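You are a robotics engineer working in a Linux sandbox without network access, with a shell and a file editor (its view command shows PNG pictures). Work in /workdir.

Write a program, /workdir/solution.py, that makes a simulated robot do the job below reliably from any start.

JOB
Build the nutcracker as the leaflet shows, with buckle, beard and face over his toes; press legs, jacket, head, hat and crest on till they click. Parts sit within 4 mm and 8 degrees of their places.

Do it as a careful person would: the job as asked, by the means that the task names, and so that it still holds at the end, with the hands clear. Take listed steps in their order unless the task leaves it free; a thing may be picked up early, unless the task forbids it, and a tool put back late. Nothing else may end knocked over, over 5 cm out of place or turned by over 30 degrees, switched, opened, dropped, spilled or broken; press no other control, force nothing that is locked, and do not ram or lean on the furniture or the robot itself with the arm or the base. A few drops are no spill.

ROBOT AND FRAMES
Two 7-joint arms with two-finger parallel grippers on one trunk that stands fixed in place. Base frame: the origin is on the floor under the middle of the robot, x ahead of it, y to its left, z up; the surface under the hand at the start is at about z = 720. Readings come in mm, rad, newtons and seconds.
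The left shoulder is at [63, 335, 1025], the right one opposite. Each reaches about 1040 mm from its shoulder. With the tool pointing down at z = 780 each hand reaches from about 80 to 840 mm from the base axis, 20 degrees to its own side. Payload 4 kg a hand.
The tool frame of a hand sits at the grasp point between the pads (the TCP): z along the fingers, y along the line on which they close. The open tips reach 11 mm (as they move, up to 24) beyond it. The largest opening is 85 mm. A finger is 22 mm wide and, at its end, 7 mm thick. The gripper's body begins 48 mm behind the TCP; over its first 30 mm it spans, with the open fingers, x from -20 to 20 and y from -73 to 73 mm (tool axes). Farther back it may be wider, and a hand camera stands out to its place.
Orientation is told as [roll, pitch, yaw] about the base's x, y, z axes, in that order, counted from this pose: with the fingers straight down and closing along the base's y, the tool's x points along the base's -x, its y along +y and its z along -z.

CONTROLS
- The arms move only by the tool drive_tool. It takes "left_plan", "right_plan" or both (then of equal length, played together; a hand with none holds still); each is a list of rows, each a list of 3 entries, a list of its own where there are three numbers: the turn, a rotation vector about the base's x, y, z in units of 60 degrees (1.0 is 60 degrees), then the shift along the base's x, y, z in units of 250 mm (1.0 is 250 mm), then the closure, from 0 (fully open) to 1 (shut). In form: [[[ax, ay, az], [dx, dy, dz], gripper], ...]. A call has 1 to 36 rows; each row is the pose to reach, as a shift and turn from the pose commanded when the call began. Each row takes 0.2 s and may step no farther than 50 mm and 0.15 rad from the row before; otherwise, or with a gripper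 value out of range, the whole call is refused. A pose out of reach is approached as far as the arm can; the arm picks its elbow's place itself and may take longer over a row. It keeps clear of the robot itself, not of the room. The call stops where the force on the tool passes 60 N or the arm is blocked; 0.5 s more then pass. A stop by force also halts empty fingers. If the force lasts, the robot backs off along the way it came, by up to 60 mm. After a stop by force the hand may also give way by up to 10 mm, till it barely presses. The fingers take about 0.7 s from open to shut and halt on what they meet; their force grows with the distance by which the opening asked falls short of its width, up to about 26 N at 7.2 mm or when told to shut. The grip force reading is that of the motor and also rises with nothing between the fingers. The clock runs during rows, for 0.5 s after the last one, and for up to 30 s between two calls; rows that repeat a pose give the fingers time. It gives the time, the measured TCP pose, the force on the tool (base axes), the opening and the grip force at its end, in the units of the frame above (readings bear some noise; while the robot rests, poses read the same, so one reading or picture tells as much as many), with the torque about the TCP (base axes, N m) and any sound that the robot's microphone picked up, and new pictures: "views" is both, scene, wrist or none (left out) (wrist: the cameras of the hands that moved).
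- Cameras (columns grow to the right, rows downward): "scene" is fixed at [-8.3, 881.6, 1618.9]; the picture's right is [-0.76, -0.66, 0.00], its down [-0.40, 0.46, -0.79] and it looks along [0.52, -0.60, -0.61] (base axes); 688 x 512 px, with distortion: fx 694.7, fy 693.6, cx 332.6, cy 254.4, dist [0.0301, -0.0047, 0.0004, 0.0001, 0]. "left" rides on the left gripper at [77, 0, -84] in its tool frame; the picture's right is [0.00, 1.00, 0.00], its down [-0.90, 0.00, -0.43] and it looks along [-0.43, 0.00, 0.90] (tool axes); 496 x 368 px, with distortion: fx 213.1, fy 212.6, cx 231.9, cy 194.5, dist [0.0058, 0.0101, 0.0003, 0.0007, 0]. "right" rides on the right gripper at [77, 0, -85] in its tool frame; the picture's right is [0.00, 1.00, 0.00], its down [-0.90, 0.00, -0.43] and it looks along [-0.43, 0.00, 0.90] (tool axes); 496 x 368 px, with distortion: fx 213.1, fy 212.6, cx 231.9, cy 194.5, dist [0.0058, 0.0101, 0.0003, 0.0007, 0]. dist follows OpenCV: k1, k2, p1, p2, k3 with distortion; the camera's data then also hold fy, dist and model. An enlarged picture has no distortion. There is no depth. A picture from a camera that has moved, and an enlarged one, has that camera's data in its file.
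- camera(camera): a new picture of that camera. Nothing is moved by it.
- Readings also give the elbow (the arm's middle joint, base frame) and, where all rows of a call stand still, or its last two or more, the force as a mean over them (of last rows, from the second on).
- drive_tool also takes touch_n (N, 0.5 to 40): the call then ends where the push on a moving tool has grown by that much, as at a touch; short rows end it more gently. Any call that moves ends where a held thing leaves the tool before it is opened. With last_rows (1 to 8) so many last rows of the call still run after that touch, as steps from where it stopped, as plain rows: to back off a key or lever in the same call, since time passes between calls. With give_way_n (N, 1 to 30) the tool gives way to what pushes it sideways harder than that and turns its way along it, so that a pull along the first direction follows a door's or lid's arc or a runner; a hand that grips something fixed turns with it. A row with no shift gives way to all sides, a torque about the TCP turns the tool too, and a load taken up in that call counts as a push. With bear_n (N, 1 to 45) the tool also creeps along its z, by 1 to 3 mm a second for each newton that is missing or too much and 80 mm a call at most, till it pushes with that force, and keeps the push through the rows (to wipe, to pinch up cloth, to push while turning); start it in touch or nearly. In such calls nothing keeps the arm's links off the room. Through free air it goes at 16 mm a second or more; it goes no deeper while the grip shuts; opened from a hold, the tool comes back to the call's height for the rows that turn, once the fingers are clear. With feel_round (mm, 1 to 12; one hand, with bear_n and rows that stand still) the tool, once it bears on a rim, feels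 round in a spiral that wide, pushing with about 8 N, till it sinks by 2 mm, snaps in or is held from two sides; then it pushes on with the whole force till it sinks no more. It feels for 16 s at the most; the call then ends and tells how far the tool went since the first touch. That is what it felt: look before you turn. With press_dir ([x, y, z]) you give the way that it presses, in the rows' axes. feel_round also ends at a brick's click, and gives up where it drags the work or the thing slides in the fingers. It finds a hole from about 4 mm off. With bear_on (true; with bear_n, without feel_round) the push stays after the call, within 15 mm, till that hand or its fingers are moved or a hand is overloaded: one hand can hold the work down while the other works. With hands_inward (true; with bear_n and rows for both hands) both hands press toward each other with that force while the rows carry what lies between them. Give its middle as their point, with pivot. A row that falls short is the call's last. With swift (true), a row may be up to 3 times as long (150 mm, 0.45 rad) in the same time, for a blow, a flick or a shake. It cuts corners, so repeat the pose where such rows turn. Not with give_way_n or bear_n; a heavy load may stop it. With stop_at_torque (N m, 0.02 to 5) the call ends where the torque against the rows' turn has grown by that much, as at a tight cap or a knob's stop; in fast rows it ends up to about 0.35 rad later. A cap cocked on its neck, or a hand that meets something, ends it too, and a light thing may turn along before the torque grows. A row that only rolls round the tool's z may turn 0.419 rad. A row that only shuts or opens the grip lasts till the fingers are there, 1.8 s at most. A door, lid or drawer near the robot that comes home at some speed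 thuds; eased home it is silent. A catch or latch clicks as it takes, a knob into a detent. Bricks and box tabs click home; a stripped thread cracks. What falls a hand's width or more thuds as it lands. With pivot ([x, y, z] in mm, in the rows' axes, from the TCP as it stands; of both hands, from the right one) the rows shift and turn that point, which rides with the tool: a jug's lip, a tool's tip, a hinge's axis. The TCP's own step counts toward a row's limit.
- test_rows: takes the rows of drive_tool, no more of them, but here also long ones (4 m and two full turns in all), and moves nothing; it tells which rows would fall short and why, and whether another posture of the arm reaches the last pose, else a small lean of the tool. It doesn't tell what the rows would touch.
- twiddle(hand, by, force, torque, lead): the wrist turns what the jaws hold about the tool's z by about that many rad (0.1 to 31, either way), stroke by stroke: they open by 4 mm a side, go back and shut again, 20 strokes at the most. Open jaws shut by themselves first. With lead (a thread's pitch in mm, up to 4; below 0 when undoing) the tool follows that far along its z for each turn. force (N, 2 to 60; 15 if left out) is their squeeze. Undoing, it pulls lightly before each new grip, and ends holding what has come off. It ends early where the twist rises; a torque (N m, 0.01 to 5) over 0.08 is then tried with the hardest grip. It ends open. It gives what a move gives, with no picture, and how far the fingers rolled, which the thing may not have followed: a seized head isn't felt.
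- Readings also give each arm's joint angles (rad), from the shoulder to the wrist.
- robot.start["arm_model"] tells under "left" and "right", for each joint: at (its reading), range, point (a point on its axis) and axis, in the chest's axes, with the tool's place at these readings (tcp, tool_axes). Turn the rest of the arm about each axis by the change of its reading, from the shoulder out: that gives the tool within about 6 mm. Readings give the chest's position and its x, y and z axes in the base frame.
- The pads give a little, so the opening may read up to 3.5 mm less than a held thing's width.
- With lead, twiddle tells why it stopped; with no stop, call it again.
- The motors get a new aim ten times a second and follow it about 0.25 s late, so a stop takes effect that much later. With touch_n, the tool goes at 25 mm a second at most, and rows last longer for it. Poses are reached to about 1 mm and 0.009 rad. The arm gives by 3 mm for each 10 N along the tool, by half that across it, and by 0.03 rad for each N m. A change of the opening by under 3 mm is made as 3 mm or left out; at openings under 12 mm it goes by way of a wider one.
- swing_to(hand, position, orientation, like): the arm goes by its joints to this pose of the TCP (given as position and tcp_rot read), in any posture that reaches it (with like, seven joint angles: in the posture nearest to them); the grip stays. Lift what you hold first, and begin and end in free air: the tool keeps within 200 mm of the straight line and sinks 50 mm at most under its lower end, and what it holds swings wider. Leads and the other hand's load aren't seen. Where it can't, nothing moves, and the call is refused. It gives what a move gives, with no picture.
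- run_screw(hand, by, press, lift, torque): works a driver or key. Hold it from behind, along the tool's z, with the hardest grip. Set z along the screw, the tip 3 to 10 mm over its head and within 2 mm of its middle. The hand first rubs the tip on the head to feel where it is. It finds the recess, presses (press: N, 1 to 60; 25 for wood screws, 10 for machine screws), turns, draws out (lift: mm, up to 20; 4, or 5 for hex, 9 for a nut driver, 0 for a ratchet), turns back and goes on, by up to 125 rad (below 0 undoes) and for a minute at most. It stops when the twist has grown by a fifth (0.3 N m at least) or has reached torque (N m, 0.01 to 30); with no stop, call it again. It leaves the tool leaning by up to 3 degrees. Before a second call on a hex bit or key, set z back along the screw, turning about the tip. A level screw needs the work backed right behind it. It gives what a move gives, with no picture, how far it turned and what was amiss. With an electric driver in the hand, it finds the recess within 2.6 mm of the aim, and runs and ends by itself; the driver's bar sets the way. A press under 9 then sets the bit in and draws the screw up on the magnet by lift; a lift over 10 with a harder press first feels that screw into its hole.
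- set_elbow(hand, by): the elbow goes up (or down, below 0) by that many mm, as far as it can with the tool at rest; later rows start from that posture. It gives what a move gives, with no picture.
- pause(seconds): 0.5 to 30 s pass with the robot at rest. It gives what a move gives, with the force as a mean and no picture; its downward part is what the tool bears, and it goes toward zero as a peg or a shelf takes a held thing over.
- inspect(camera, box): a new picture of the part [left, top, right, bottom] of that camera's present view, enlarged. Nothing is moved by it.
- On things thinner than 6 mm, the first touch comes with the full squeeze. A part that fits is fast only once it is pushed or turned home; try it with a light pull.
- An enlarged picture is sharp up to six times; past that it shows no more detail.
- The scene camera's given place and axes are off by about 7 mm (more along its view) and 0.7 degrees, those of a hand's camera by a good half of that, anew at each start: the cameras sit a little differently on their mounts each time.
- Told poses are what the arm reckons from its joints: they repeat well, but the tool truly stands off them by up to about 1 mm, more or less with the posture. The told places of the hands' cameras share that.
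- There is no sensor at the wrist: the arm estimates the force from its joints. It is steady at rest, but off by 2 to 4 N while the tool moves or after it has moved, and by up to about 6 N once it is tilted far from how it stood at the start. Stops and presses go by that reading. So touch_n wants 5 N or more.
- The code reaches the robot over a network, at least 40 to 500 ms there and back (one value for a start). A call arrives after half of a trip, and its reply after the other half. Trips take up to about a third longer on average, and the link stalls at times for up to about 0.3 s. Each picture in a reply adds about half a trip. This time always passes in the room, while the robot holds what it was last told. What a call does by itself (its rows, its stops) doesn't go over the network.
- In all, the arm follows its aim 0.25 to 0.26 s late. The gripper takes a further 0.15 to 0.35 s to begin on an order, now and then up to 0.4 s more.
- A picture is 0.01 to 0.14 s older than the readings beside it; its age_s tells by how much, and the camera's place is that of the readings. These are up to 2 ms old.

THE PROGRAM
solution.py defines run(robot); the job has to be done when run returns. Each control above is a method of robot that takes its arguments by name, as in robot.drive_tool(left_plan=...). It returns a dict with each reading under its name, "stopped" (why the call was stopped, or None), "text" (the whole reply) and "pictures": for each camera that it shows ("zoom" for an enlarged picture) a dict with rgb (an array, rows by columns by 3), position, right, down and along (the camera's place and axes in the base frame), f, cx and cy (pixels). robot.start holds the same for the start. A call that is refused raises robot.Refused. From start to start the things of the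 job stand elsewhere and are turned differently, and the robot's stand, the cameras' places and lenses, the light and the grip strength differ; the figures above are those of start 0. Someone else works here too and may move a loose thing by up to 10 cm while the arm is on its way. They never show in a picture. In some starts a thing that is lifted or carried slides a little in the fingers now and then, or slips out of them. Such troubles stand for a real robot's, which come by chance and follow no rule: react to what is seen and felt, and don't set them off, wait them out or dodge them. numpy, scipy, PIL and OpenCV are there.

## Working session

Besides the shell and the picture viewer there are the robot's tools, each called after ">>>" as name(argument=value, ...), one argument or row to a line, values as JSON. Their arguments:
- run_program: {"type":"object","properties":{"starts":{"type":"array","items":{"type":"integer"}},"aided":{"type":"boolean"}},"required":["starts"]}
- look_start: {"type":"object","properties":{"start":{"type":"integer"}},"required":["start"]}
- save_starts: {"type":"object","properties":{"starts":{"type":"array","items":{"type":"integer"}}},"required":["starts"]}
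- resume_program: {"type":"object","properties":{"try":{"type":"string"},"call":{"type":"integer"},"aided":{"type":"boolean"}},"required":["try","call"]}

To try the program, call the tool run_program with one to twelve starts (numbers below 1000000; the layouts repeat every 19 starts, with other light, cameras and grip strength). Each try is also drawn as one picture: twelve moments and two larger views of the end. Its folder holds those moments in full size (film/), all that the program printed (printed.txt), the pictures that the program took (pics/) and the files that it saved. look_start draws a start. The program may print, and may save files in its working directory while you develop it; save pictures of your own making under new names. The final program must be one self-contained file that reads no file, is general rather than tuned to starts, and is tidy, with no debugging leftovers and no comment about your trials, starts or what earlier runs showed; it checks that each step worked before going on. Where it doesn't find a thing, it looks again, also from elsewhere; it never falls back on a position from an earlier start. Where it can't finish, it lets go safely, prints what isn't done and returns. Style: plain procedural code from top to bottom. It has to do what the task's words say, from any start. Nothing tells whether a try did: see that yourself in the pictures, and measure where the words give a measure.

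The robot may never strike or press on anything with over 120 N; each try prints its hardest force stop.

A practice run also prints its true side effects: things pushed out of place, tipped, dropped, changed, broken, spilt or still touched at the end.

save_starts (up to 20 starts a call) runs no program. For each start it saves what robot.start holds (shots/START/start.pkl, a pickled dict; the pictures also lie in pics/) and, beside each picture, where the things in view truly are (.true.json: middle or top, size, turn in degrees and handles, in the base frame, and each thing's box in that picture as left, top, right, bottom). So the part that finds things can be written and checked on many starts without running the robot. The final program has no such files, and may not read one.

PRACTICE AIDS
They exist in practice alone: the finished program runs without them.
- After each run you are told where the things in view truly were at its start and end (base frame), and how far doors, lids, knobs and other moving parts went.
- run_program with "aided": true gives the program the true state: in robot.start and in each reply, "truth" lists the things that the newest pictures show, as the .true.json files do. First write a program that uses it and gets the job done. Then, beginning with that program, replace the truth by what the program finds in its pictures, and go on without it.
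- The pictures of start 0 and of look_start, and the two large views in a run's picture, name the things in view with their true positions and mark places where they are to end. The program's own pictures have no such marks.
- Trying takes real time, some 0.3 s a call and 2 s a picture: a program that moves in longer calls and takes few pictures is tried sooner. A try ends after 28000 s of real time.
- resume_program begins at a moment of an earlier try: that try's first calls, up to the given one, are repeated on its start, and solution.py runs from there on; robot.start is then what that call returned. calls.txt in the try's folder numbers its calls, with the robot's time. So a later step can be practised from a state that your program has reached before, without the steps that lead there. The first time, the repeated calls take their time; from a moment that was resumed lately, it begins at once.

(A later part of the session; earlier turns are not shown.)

```bash
cd /workdir && wc -l src/*.py && grep -n '^def \|^class ' src/d_look.py src/f_steps.py src/e_plan.py
```

```text
   210 src/a_shapes.py
   234 src/b_vision.py
   384 src/c_arm.py
   501 src/d_look.py
   208 src/e_plan.py
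   424 src/f_steps.py
  1961 total
src/d_look.py:18:def blockers(hand, pose, point, radius, without):
src/d_look.py:33:def snap(hand, points=None, margin=0, without=()):
src/d_look.py:50:def ray(view, pixels):
src/d_look.py:54:def at_height(view, pixels, height):
src/d_look.py:59:def support(name, point):
src/d_look.py:68:def resting_poses(name):
src/d_look.py:79:def leaning_poses(name):
src/d_look.py:89:def or_leaning(name, view, fit, floor=None):
src/d_look.py:103:def mistaken(name, pose):
src/d_look.py:109:def in_sight(view, model, pose):
src/d_look.py:116:def faceless(name, eye):
src/d_look.py:121:def faced(pose, view):
src/d_look.py:133:def turned_like(old, pose, step):
src/d_look.py:140:def nearest_alike(name, pose, old, view):
src/d_look.py:147:def about(point, rotation):
src/d_look.py:151:def rest_slack(name):
src/d_look.py:156:def patches(name, view):
src/d_look.py:177:def leads(name, model, view):
src/d_look.py:195:def find_leaflet(views):
src/d_look.py:220:def find(name, overviews):
src/d_look.py:249:def with_riders(name, riders):
src/d_look.py:254:def overview(hand, y, x=575, tilt=28):
src/d_look.py:263:def search_for(name):
src/d_look.py:277:def balance(hand, view):
src/d_look.py:286:def survey(names):
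src/d_look.py:297:def viewpoints(hand, point, distance):
src/d_look.py:307:def solve_eye(hand, shots, marks):
src/d_look.py:329:def calibrate(hand):
src/d_look.py:369:def stand_to_see(hand, name, pose, sides):
src/d_look.py:380:def simplest_fit(model, view, axes, *trials):
src/d_look.py:390:def look_at_board(hand):
src/d_look.py:399:def look_at_part(hand, name, thorough):
src/d_look.py:423:def look_on_figure(hand, name, place):
src/d_look.py:437:def look_at_load(hand, lean=0):
src/d_look.py:468:def look_at_tip(hand, expected):
src/d_look.py:477:def look_at_place(hand, name, wanted):
src/d_look.py:500:def still_held(hand):
src/f_steps.py:22:def hover(name):
src/f_steps.py:27:def free_places(name):
src/f_steps.py:31:def backed_off(hand, pose, rise=0):
src/f_steps.py:37:def draw_back(hand):
src/f_steps.py:45:def let_go(hand, rest):
src/f_steps.py:52:def find_again(hand, name, left_at):
src/f_steps.py:61:def lose(hand):
src/f_steps.py:77:def take(name, move):
src/f_steps.py:108:def lift(hand, name, grip, lean):
src/f_steps.py:117:def holds_steady(hand):
src/f_steps.py:126:def lower(hand, rest):
src/f_steps.py:133:def put_aside(hand):
src/f_steps.py:148:def start_over(hand):
src/f_steps.py:161:def set_down(hand, rest):
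src/f_steps.py:171:def lookout(hand, above, carriers):
src/f_steps.py:193:def measure_figure(hand, place, carriers):
src/f_steps.py:207:def find_tip(hand, top):
src/f_steps.py:220:def put_on(hand, name, place):
src/f_steps.py:268:def put_finger(name, spot, tilts, stroke=np.zeros(3), beside=False):
src/f_steps.py:287:def lift_finger(hand):
src/f_steps.py:291:def nudges(name):
src/f_steps.py:309:def nudge_clear(name):
src/f_steps.py:326:def push_down(name, force):
src/f_steps.py:336:def make_sure(hand, name, place):
src/f_steps.py:351:def fit_part(name):
src/f_steps.py:394:def get_bearings():
src/f_steps.py:401:def look_over():
src/f_steps.py:408:def run(robot):
src/e_plan.py:5:def grip_lines(point, widest, headings=(0,), dislike=0.0, slant=0, lean=0):
src/e_plan.py:14:def round_from(least):
src/e_plan.py:41:def opening_for(width):
src/e_plan.py:45:def pinch(points):
src/e_plan.py:57:def blindness(kind, eye):
src/e_plan.py:66:def grips_of(kind):
src/e_plan.py:83:def roll_of(pose):
src/e_plan.py:88:def turned_copies(name, pose):
src/e_plan.py:95:def table_top():
src/e_plan.py:101:def free_spots(name, cloud):
src/e_plan.py:115:def halts(name, cloud, resting):
src/e_plan.py:127:def tightness(hand, pose, width, cloud, rise=25):
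src/e_plan.py:137:def plan(name, goals, holder=None):
src/e_plan.py:183:def cheapest_chain(cost, dislikes, goals, starts, moves):
```

```bash
cd /workdir && cat src/d_look.py
```

```text
# ---------------------------------------------------------------- looking for things

SURE, LIKELY = 0.75, 0.62
ALIKE = {'leg': 1, 'hat': 1, 'crest': 1, 'staff': 1, 'skirt': 90}       # degrees after which a part looks the same
ROLL_STEP = {'leg': 360, 'hat': 360, 'crest': 360, 'staff': 360, 'skirt': 30, 'jacket': 22.5, 'head': 15, 'arm': 45}
TELLTALE = {'plinth': ('green', 30), 'leg': ('gold', 6), 'skirt': ('red', 15), 'belt': ('gold', 4), 'jacket': ('red', 20),
            'arm': ('red', 9), 'head': ('skin', 13), 'hat': ('blue', 15), 'crest': ('gold', 6),
            'staff': ('gold', 7)}       # a colour and the size of its patch
HANG = 3       # degrees by which an arm hangs inward
ON_BOARD = {'leg 1': shift(60, -85, 21), 'leg 2': shift(60, -25, 21), 'belt': shift(-45, 5, 21),
            'staff': shift(-40, -55, 5), 'arm 1': shift(33.3, 75, 110) @ turn('y', HANG),
            'arm 2': shift(-33.3, 75, 110) @ turn('z', 180) @ turn('y', HANG)}
LOOSE = ['hat', 'jacket', 'skirt', 'head', 'crest']


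def blockers(hand, pose, point, radius, without):
    """The solids of the hand, its load and the other things that could stand between its camera and the point."""
    gap = reading(hand, 'finger_gap')
    normals = np.repeat(np.eye(3), 2, 0) * np.tile([-1, 1], 3)[:, None]
    solids = [np.c_[normals, box * np.tile([-1, 1], 3)] for box in hand_boxes(gap)[:5]]
    solids = moved_solids(solids, pose) + moved_solids(solids[:3], pose @ np.diag([1, -1, 1, 1]))
    eye = apply(pose, hand.mount[:3, 3])
    line = np.linspace(eye, point, 30)
    for name, where in JOB.poses.items():
        model, where = model_of(name), pose @ hand.hold if name == hand.load else where
        if name not in without and norm(line - apply(where, model.middle)).min() < model.radius + radius:
            solids += moved_solids(model.solids, where)
    return solids


def snap(hand, points=None, margin=0, without=()):
    """A picture from the hand's camera, enlarged to the points and so many mm round them."""
    lens = hand.lens
    lens.pose = tool(hand) @ hand.mount @ hand.eye_error
    middle = half = lens.size / 2
    if points is not None:
        pixels, local = project(lens, points)
        extent = np.ptp(pixels, axis=0) + 2 * margin * lens.f / max(local[:, 2].min(), 50)
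        half = half * np.clip(max(extent / lens.size), 1 / 6, 1)
        middle = np.clip((pixels.min(0) + pixels.max(0)) / 2, half, lens.size - half)
    reply = JOB.robot.inspect(camera=hand.name, box=np.r_[middle - half, middle + half].round().astype(int).tolist())
    view = view_of(reply['pictures']['zoom'], hand.eye_error, hand.gain)
    if points is not None:
        view.blockers = blockers(hand, tool(hand), points.mean(0), norm(np.ptp(points, axis=0)) / 2, without)
    return view


def ray(view, pixels):
    return np.concatenate([(pixels - view.centre) / view.f, np.ones_like(pixels[..., :1])], -1) @ view.pose[:3, :3].T


def at_height(view, pixels, height):
    rays = ray(view, pixels)
    return view.pose[:3, 3] + rays * (height - view.pose[2, 3]) / np.minimum(rays[..., 2:], -1e-3)


def support(name, point):
    """The height of what a loose thing would rest on at this point."""
    for base, half, height in (('board', (85, 115), 21), ('plinth', (65, 47), 24)):
        if name in STEPS and base in JOB.poses:
            if (np.abs(apply(inverse(JOB.poses[base]), point)[:2]) < half).all():
                return JOB.table + height
    return JOB.table


def resting_poses(name):
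    """Every way in which the thing can rest on the plane z = 0 about the origin."""
    kind = kind_of(name)
    step = 5 if kind in ('board', 'plinth', 'staff') else 10
    standing = [] if kind in ('arm', 'staff') else [0] if ALIKE.get(kind) == 1 else range(0, ALIKE.get(kind, 360), step)
    rolls = np.arange(0, 360 if kind != 'skirt' else 90, ROLL_STEP[kind]) if kind in ROLL_STEP else []
    lies = [pose for roll in rolls for pose in lying(kind, roll)[:1 + (name in JOB.fallen)]]
    return ([turn('z', yaw) for yaw in standing]
            + [turn('z', yaw) @ pose for pose in lies for yaw in range(0, 360, step if len(lies) < 4 else 15)])


def leaning_poses(name):
    """The thing about the origin, tipped every way, with its lowest point on the plane z = 0."""
    kind, model = kind_of(name), model_of(name)
    step = {'staff': 6, 'leg': 10}.get(kind, 15)
    poses = [turn('z', yaw) @ turn('y', pitch) @ turn('z', roll) @ shift(-model.middle * UP)
             for pitch in range(step, 150, step) for yaw in np.arange(0, 360, step / np.sin(np.radians(pitch)))
             for roll in np.arange(0, ALIKE.get(kind, 360), ROLL_STEP.get(kind, 30))]
    return [shift(-apply(pose, model.corners)[:, 2].min() * UP) @ pose for pose in poses]


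def or_leaning(name, view, fit, floor=None):
    """This fit or, where a fallen part matches the picture clearly better so, one in which it leans on something."""
    model = model_of(name)
    if name in JOB.fallen and 0.4 < fit.quality < 0.85:
        pixel = project(view, apply(fit.pose, model.middle * UP))[0]
        floor = floor or min(support(name, corner) for corner in apply(fit.pose, model.corners[::7]))
        hubs = [(pose, apply(pose, model.middle * UP)) for pose in leaning_poses(name)]
        guesses = [shift(at_height(view, pixel, floor + hub[2]) - hub) @ pose for pose, hub in hubs]
        guesses = [pose for pose, _ in best_shifts(model, view, guesses, (12, 12, 0), 2)[:100]]
        other = locate(model, view, guesses, (0, 0, 0), 2, (8, 8, 5, 8, 8, 8), np.eye(3), tries=7, keep=10)
        fit = other if other.quality > fit.quality + 0.08 else fit
    return fit


def mistaken(name, pose):
    """Whether a part at this pose would be inside another thing, which must have been taken for it."""
    model = model_of(name)
    return name in JOB.fallen and inside(solids_besides(name), apply(pose, model.skin[::5] - 2 * model.normal[::5])).mean() > 0.4


def in_sight(view, model, pose):
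    """How far a fit can be trusted for the share of the thing that is in the picture and not covered, from 0 to 1."""
    points = apply(pose, model.skin[::5])
    shown = in_picture(view, points)
    return ramp(shown.mean(), 0, 0.8) * ramp(np.mean(shown & ~hidden(view.blockers, points, view.pose[:3, 3])), 0.1, 0.6)


def faceless(name, eye):
    """Whether this is the head and an eye at this point of its frame sees only hair, which doesn't tell its turn."""
    return name == 'head' and unit(eye - 25 * UP)[1] > 0.25


def faced(pose, view):
    """The head at about this pose, turned about its axis as its face or the lack of it tells; and whether the face shows."""
    angles = np.arange(0, 360, 3)
    face, whole = [np.array([evidence(model, pose @ turn('z', angle), view) for angle in angles]) for model in (FACE, MODELS['head'])]
    scores = ranking(face, 0.5, 0.25)
    best = (scores + 0.4 * ranking(whole)).argmax()
    shows = scores[best] > 0.07
    if 5 < angles[best] < 355 and (shows or scores[0] < -0.05):
        pose = refine(MODELS['head'], pose @ turn('z', angles[best]), view, np.eye(3), np.array([1.5, 1.5, 0.5, 1, 1, 1]), 2)
    return pose, shows


def turned_like(old, pose, step):
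    """The pose, turned about its z by whole steps of so many degrees till it is nearest to the old one."""
    offset = old[:3, :3].T @ pose[:3, :3]
    angle = np.degrees(np.arctan2(offset[0, 1] - offset[1, 0], offset[0, 0] + offset[1, 1]))
    return pose @ turn('z', step * round(angle / step))


def nearest_alike(name, pose, old, view):
    """Of the poses in which the part looks the same in this view, the one turned least from the old one."""
    pose, shows = faced(pose, view) if name == 'head' else (pose, False)
    blind = not shows and faceless(name, apply(inverse(old), view.pose[:3, 3]))
    return turned_like(old, pose, 1 if blind else ALIKE.get(kind_of(name), 360))


def about(point, rotation):
    return shift(point) @ rotation @ shift(-point)


def rest_slack(name):
    lean = {'arm': 2.5, 'staff': 1.5, 'leg': 0.6}.get(kind_of(name), 0.3)
    return 5, 5, 1.0 if lean > 1 else 0.3, lean, lean, 8


def patches(name, view):
    """Pixels at which the thing's telltale colour stands out on the table, the strongest first."""
    colour, size = TELLTALE[kind_of(name)]
    pixels = np.float32(np.dstack(np.meshgrid(*map(np.arange, view.size))))
    ground = at_height(view, pixels, JOB.table + 20)
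    weight = np.float32((np.abs(ground[..., :2] - [735, 50]) < [255, 750]).all(-1))
    for other, pose in sorted(JOB.poses.items(), key=lambda item: item[0] != 'board'):
        if other not in (name, 'plinth') and all(other != hand.load for hand in HANDS.values()):
            outline, local = project(view, apply(pose, model_of(other).corners))
            if local[:, 2].min() > 20:
                hull = cv2.convexHull(np.int32(outline.round()))
                fade = (0.4 if colour in ('gold', 'skin') else 1) if other == 'board' else 0
                cv2.fillConvexPoly(weight, hull, fade)
                cv2.polylines(weight, [hull], True, fade, 5)
    spread = size / pixel_size(view, at_height(view, view.centre, JOB.table))
    like = view.like[..., COLOURS.index(colour)] * (ramp(view.rgb.max(2), 70, 170) if colour in ('gold', 'skin') else 1)
    strength = cv2.GaussianBlur(like * weight, (0, 0), spread) - cv2.GaussianBlur(like * (weight > 0), (0, 0), 3 * spread)
    peaks = np.argwhere((strength == maximum_filter(strength, int(4 * spread) + 3)) & (strength > 0.03))
    return np.float64(sorted(peaks, key=lambda peak: -strength[tuple(peak)])).reshape(-1, 2)[:6, ::-1]


def leads(name, model, view):
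    """The poses of the thing that best agree with a wide picture, each with its rough score."""
    rests = resting_poses(name)
    if kind_of(name) not in TELLTALE:
        spots = np.array([[750, y, JOB.table] for y in range(-600, 601, 200)])
        return [best_shifts(model, view, [shift(spot) @ pose for pose in rests], (200, 110, 0), 10)[0]
                for spot in spots[in_picture(view, spots)]]
    colour, size = TELLTALE[kind_of(name)]
    rests = rests[::1 + len(rests) // 150]
    marks = [apply(pose, model_of(name).skin[model_of(name).colour == COLOURS.index(colour)].mean(0)) for pose in rests]
    found = []
    for pixel in patches(name, view):
        floor = support(name, at_height(view, pixel, JOB.table + 30))
        guesses = [shift(at_height(view, pixel, floor + mark[2]) - mark) @ pose for pose, mark in zip(rests, marks)]
        found.append(best_shifts(model, view, guesses, (10 + size, 10 + size, 0), 2 + size / 10)[0])
    return found


def find_leaflet(views):
    """Looks for the front of the leaflet's foot, a long bright outline on the table. Tells whether it stands out."""
    ground = np.mgrid[500:1000:3, -700:700:3, :1].T[0] + JOB.table * UP
    rises = np.zeros((3, *ground.shape[:2]))
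    for view in views:
        shade = np.log(sample(view.rgb, project(view, ground)[0]).max(-1) + 10)
        by_y, by_x = np.gradient(np.where(in_picture(view, ground), shade, np.nan))
        rises = np.fmax(rises, ramp(np.array([by_x, by_y, -by_y]), 0.02, 0.12))
    rises = [cv2.blur(cv2.dilate(rise, np.ones((2, 2))), (3, 3)) for rise in rises]
    rims = [np.linspace(*ends) for ends in (((-210, 0, 0), (210, 0, 0), 140), ((210, 0, 0), (210, 70, 0), 35),
                                            ((-210, 0, 0), (-210, 70, 0), 35))]
    options = []
    for yaw in range(-120, -59):
        met = 0
        for rise, rim in zip(rises, rims):
            kernel = np.zeros((151, 151))
            np.add.at(kernel, tuple(np.int32(apply(turn('z', yaw), rim) / 3 + 75.5).T[1::-1]), 1 / 210)
            met = met + cv2.filter2D(rise, -1, kernel, borderType=cv2.BORDER_CONSTANT)
        options.append((met.max(), yaw, met.argmax()))
    met, yaw, index = max(options)
    if met > 0.7:
        set_pose('leaflet', shift(ground.reshape(-1, 3)[index]) @ turn('z', yaw))
    return met > 0.7


def find(name, overviews):
    """Looks closely at the best leads in these (hand, picture) pairs. Tells whether the thing is there."""
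    if name == 'leaflet':
        return find_leaflet([view for _, view in overviews])
    riders = riders_of(name)
    model, rests = with_riders(name, riders), resting_poses(name)
    ranked = sorted(((score, pose, hand) for hand, view in overviews for pose, score in leads(name, model, view)),
                    key=lambda lead: -lead[0])
    if name in riders_of('board'):
        ranked = [(2, JOB.poses[name], hand) for hand, view in overviews if in_picture(view, JOB.poses[name][:3, 3])] + ranked
    best, size = Bag(quality=0), model_of(name).radius
    for score, pose, hand in ranked[:4]:
        if best.quality > SURE and score < 0.9 * ranked[0][0]:
            break
        view = snap(hand, apply(pose, model.corners), 15 + size / 5, without=[name, *riders])
        hub = model_of(name).middle * UP
        under = shift(*apply(pose, hub)[:2], support(name, apply(pose, hub)))
        guesses = [pose] + [under @ rest for rest in rests if size < 100]
        slack = np.maximum(rest_slack(name) if size < 100 else (10, 10, 2, 0.3, 0.3, 8), hand.doubt * np.eye(6)[2])
        fit = locate(model, view, guesses, (8 + size / 10, 8 + size / 10, 0), 1 + size / 40, slack, tries=6)
        fit = or_leaning(name, view, fit)
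        fit.pose = faced(fit.pose, view)[0] if name == 'head' else fit.pose
        fit.quality *= in_sight(view, model, fit.pose) * (not mistaken(name, fit.pose))
        best = max(best, fit, key=lambda option: option.quality)
    if best.quality > LIKELY:
        set_pose(name, best.pose)
    return best.quality > LIKELY


def with_riders(name, riders):
    """One model of a thing and all that sits on it."""
    return merged([(model_of(name), np.eye(4))] + [(model_of(rider), place) for rider, place in riders.items()])


def overview(hand, y, x=575, tilt=28):
    """A wide picture of the table from above its near edge, or None where the hand can't get there."""
    pose = shift(x, y, 1025) @ turn('y', -tilt) @ turn('z', 180) @ DOWN
    if hand.load is None:
        hand.opening = 85
    if clearance(hand, pose[None], 85, obstacles(hand.load), hand.load is not None)[0] > 15 and travel(hand, pose):
        return snap(hand)


def search_for(name):
    """Looks for the thing all over the table, from one place after another."""
    last = JOB.poses.get(name, np.eye(4))[1, 3]
    stands = [(hand, y * hand.side, x, tilt) for hand in HANDS.values()
              for y, x, tilt in ((300, 575, 28), (80, 540, 30), (440, 650, 28), (200, 650, 18))]
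    for hand, y, x, tilt in sorted(stands, key=lambda stand: abs(stand[1] - last) + 2 * stand[2] + 300 * bool(stand[0].load)):
        view = overview(hand, y, x, tilt)
        if view and name in riders_of('board'):
            find('board', [(hand, view)])
        if view and find(name, [(hand, view)]):
            return
    raise GiveUp(f'the {name} is nowhere to be seen')


def balance(hand, view):
    """Takes the camera's colour cast from the grey of the table."""
    spots = np.mgrid[580:900:8, -500:600:8, :1].reshape(3, -1).T + JOB.table * UP
    colours = sample(view.rgb, project(view, spots[in_picture(view, spots)])[0])
    grey = colours[(np.ptp(colours, axis=1) < 0.3 * colours.max(1)) & (colours.max(1) > 30)]
    hand.gain = np.median(grey / grey.mean(1, keepdims=True), axis=0) ** 0.85
    view.like = likeness(view.rgb / hand.gain)


def survey(names):
    views = [(hand, overview(hand, 300 * hand.side)) for hand in HANDS.values()]
    views = [(hand, view) for hand, view in views if view]
    for hand, view in views:
        balance(hand, view)
    for name in names:
        if not find(name, views):
            search_for(name)
            return survey(names[names.index(name) + 1:])


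def viewpoints(hand, point, distance):
    """Tool poses whose camera has the point at this distance, clear of the fingers."""
    out = point - hand.shoulder
    outward = np.degrees(np.arctan2(out[1], out[0]))
    spot = apply(hand.mount, distance * unit(np.array([0, -0.12, 1])))
    return np.array([shift(point) @ turn('z', outward + side) @ turn('y', -tilt) @ turn('z', roll) @ DOWN @ shift(-spot)
                     for side, tilt in [(0, 0), (0, 20), (0, 40), (-50, 25), (50, 25), (-30, 45), (30, 45)]
                     for roll in range(0, 360, 20)])


def solve_eye(hand, shots, marks):
    """Fits the camera's true seat on the hand, and the plinth's place, to where its marks were seen."""
    start = JOB.poses['plinth']

    def unpack(x):
        return frame(spin(x[3:6] / 500), x[:3]), start @ frame(spin(x[9] / 100 * UP), x[6:9])

    def misses(x):
        eye_error, plinth = unpack(x)
        out = [x[:6] / 5, [plinth[2, 3] - JOB.table]]
        for view, pixels in shots:
            view.pose = view.told @ eye_error
            seen, local = project(view, apply(plinth, marks))
            out.append(((seen - pixels) * local[:, 2:] / view.f / 0.3).ravel())
        return np.concatenate(out)

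    result = least_squares(misses, np.zeros(10), loss='soft_l1')
    hand.eye_error, plinth = unpack(result.x)
    set_pose('plinth', plinth)
    return np.abs(result.fun[7:]).mean() * 0.3


def calibrate(hand):
    """Measures how the camera truly sits on the hand, from pictures of the plinth taken from different sides."""
    model = MODELS['plinth']
    marks = np.array([[x, y, 23] for x in (-65, 65) for y in (-47, 47)] + [[0, 0, 36]])
    shots, tried = [], []
    for distance in (250, 200, 260, 190, 230, 210, 250, 200, 240, 220, 200, 250):
        plinth = JOB.poses['plinth']
        centre = apply(plinth, 24 * UP)
        poses = viewpoints(hand, centre, distance)
        looks = unit(centre - (poses @ hand.mount)[:, :3, 3])
        cost = effort(hand, poses) + 4 * ramp(-looks[:, 2], 0.8, 0.6)
        for earlier, look in tried:
            cost += 2 * ramp(np.sum(poses[:, :3, :3] * earlier[:3, :3], (1, 2)), 1.5, 3) + ramp(looks @ look, 0.75, 1)
        cost += 0.2 * ramp(np.sum(poses[:, :3, :3] * tool(hand)[:3, :3], (1, 2)), 3, -1)
        cost[(clearance(hand, poses, 85, obstacles()) < 30) | (above_table(poses, hand_boxes(85)) < 100)] = np.inf
        best = cost.argmin()
        tried.append((poses[best], looks[best]))
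        if np.isinf(cost[best]) or not travel(hand, poses[best]):
            continue
        view = snap(hand, apply(plinth, model.corners), 16, without=['plinth'])
        guesses = [plinth @ turn('z', yaw) for yaw in (0, -4, 4, 180)]
        fit = locate(model, view, guesses, (15, 15, 9), 3, (10, 10, 10, 2, 2, 5), np.eye(3))
        if fit.quality < LIKELY:
            search_for('plinth')
            shots = []
            continue
        if apart(fit.pose, plinth)[1] > 90:
            set_pose('plinth', guesses[-1])
            shots = []
        pose = refine(model, fit.pose, view, np.eye(3), np.array([10, 10, 10, 3, 3, 3]), 1)
        shots.append((view, project(view, apply(pose, marks))[0]))
        if solve_eye(hand, shots, marks) > 0.7:
            shots = shots[-1:]
            solve_eye(hand, shots, marks)
        if len(shots) == 5:
            hand.doubt = 0
            return JOB.poses['plinth'][2, 3]
    raise GiveUp(f'the {hand.name} camera could not be measured in')


def stand_to_see(hand, name, pose, sides):
    """Takes the camera to where it sees a part at this pose from about one of these sides. Tells whether it got there."""
    middle = model_of(name).middle
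    poses = viewpoints(hand, apply(pose, middle), 170 + 1.2 * model_of(name).radius)
    eyes = unit(apply(inverse(pose), (poses @ hand.mount)[:, :3, 3]) - middle)
    astray = norm(eyes[:, None] - unit(np.array(sides, float))).min(1)
    cost = effort(hand, poses) + 3 * astray + 0.3 * ramp(np.sum(poses[:, :3, :3] * tool(hand)[:3, :3], (1, 2)), 3, -1)
    cost[(clearance(hand, poses, hand.opening, obstacles()) < 25) | (astray > 0.9)] = np.inf
    return any(np.isfinite(cost[i]) and travel(hand, poses[i]) for i in np.argsort(cost)[:6])


def simplest_fit(model, view, axes, *trials):
    """Of several searches, each given as (guesses, span, slack), the first that explains the picture about as well as any."""
    best = Bag(quality=-1)
    for guesses, span, slack in trials:
        if best.quality < 0.86:
            fit = locate(model, view, guesses, span, 1.5, slack, axes, keep=len(trials[0][0]))
            best = fit if fit.quality > best.quality + 0.06 else best
    return best


def look_at_board(hand):
    model, old = MODELS['board'], JOB.poses['board']
    view = snap(hand, apply(old, model.corners), 15, without=['board'])
    guesses = [old @ turn('z', yaw) for yaw in (0, -3, 3)]
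    fit = locate(model, view, guesses, (12, 12, 0), 1.5, (6, 6, 0.3, 0.15, 0.15, 3), keep=3)
    if fit.quality > LIKELY:
        set_pose('board', fit.pose)


def look_at_part(hand, name, thorough):
    """Measures a resting part from where the hand stands. Tells whether it is about where it was thought to be.

    The thin staff tells little of how far off it is, so the board is measured in its stead while it stands there.
    """
    model, old = model_of(name), JOB.poses[name]
    socketed = name == 'staff' and name in riders_of('board')
    if socketed and thorough:
        look_at_board(hand)
    middle = apply(old, model.middle * UP)
    span = 12 if thorough else 6
    view = snap(hand, apply(old, model.corners), span + 3, without=[name])
    guesses = [about(middle, turn('z', yaw)) @ old for yaw in (0, -6, 6)]
    fit = locate(model, view, guesses, (span, span, 0), 1.5, rest_slack(name))
    if thorough and (name in LOOSE + ['belt'] or old[2, 2] < 0.7 or fit.quality < SURE):
        under = shift(middle[0], middle[1], support(name, middle))
        others = [under @ pose for pose in resting_poses(name) if (pose[2, 2] > 0.7) == (old[2, 2] > 0.7) or fit.quality < SURE]
        fit = or_leaning(name, view, locate(model, view, guesses + others, (span, span, 0), 2, rest_slack(name), tries=6))
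    if fit.quality < LIKELY or mistaken(name, fit.pose) or (thorough and in_sight(view, model, fit.pose) < 0.2):
        return False
    JOB.poses[name] = nearest_alike(name, JOB.poses[name] if socketed and fit.pose[2, 2] > 0.7 else fit.pose, old, view)
    return True


def look_on_figure(hand, name, place):
    """Tells whether a part that fell over this place has stayed there, in it or on top of what carries it."""
    model, depth = model_of(name), STEPS[name][2]
    JOB.poses[name] = shift(depth * UP) @ place
    stand_to_see(hand, name, place, [(0.7, -1, 1.5), (-0.7, -1, 1.5)])
    view = snap(hand, apply(place, model.corners), 30, without=[name])
    halfway = shift(depth / 2 * UP) @ place
    guesses = [halfway] + [shift(halfway[:3, 3]) @ pose for pose in resting_poses(name)]
    fit = locate(model, view, guesses, (18, 18, depth / 2 + 2), 2.5, (5, 5, 3, 5, 5, 8), np.eye(3), tries=6)
    fit = or_leaning(name, view, fit, place[2, 3])
    JOB.poses[name] = nearest_alike(name, fit.pose, place, view)
    return fit.quality * in_sight(view, model, fit.pose) > LIKELY + 0.05 and not mistaken(name, fit.pose)


def look_at_load(hand, lean=0):
    """Measures how the part sits in the fingers. Tells whether it could be made out there.

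    It may be as it was, or have slid down or swung about the pads, or have shifted in any way. The staff would look
    the same after that, so it is left to the touch.
    """
    if hand.load == 'staff' or not still_held(hand):
        return still_held(hand)
    name, now = hand.load, tool(hand)
    model, old, axes = model_of(name), now @ hand.hold, now[:3, :3]
    view = snap(hand, apply(old, model.corners), 12, without=[name])
    pads = now @ shift(0, 0, tip(reading(hand, 'finger_gap')) - 12)
    sinking = unit(axes[:, 1] * axes[2, 1] - UP)

    def swung(axis, degrees):
        return pads @ turn(axis, degrees) @ inverse(pads)

    steady = [swung('x', -lean * share) @ old for share in ((1, 0.8, 0.55, 0.3, 0) if lean else (0,))]
    slid = [shift(far * sinking) @ swung('y', swing) @ pose for pose in steady[::2]
            for far in (0, 2, 4, 6, 8, 11, 14, 18, -3, -6) for swing in sorted(range(-32, 33, 4), key=abs)]
    shifted = [swung('y', swing) @ swung(axis, degrees) @ old for swing in range(-40, 41, 10)
               for axis in 'xz' for degrees in (-20, -10, 0, 10, 20)]
    shifted += [old @ turn('z', roll) for roll in (-20, -12, -6, 6, 12, 20)]
    slack = (1, 0.7, 1, 2, 2, 1) if lean else (0.5, 0.5, 0.4, 0.5, 0.4, 0.7)
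    best = simplest_fit(model, view, axes, (steady, (0, 0, 0), slack),
                        (slid, (0, 0, 0), (1, 0.7, 1.2, 2 if lean else 1, 2.5, 1)), (shifted, (12, 3, 12), (4, 2, 4, 5, 6, 5)))
    if best.quality > LIKELY:
        hand.hold = inverse(now) @ nearest_alike(name, best.pose, old, view)
    return best.quality > LIKELY


def look_at_tip(hand, expected):
    """Where the tip of the held staff rests on the plinth, looked for in front of and behind the expected point."""
    away = unit((expected - apply(tool(hand), hand.mount[:3, 3])) * [1, 1, 0])
    axes = np.c_[away, np.cross(UP, away), UP]
    view = snap(hand, np.array([expected - 22 * away, expected + 22 * away]), 6, without=['staff', 'plinth'])
    fit = locate(MODELS['tip'], view, [frame(axes, expected)], (16, 1.5, 0), 0.5, (2, 1, 0.01, 0.1, 0.1, 0.1), axes)
    return fit.pose[:3, 3] if fit.quality > 0.55 else expected


def look_at_place(hand, name, wanted):
    """Measures a part that has been put on, from elsewhere too if it seems amiss. Gives its pose, how much too high
    it is and whether it is near enough to the wanted pose; None if it isn't seen there."""
    model, hangs, miss = model_of(name), kind_of(name) == 'arm', None
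    sides = [(0.4, 1, 0.7), (0.4, -1, 0.7), (1, 0, 0.7)] if hangs else [(0.7, -1, 0.9), (-0.7, -1, 0.9)]
    middle = shift(0, 0, min(model.middle[2], 40))
    JOB.poses[name] = wanted
    for look in range(3):
        if look or hangs:
            stand_to_see(hand, name, wanted, sides)
        view = snap(hand, apply(wanted, model.corners), 12, without=[name])
        fit = simplest_fit(model, view, np.eye(3), ([wanted], (0, 0, 0), (1.2, 1.2, 1.2, 1, 1, 2)),
                           ([shift(4 * UP) @ wanted], (4.5, 4.5, 7.5), (3, 3, 2, 2, 2, 4)))
        if fit.quality > LIKELY:
            pose = nearest_alike(name, fit.pose, wanted, view)
            off, askew = apart(pose @ middle, wanted @ middle)
            miss = Bag(pose=pose, high=(pose @ middle - wanted @ middle)[2, 3], right=off < 3.5 and askew < 7)
            if miss.right:
                break
        JOB.shunned.append((hand, tool(hand)))
    return miss


def still_held(hand):
    return reading(hand, 'finger_gap') > 4
```

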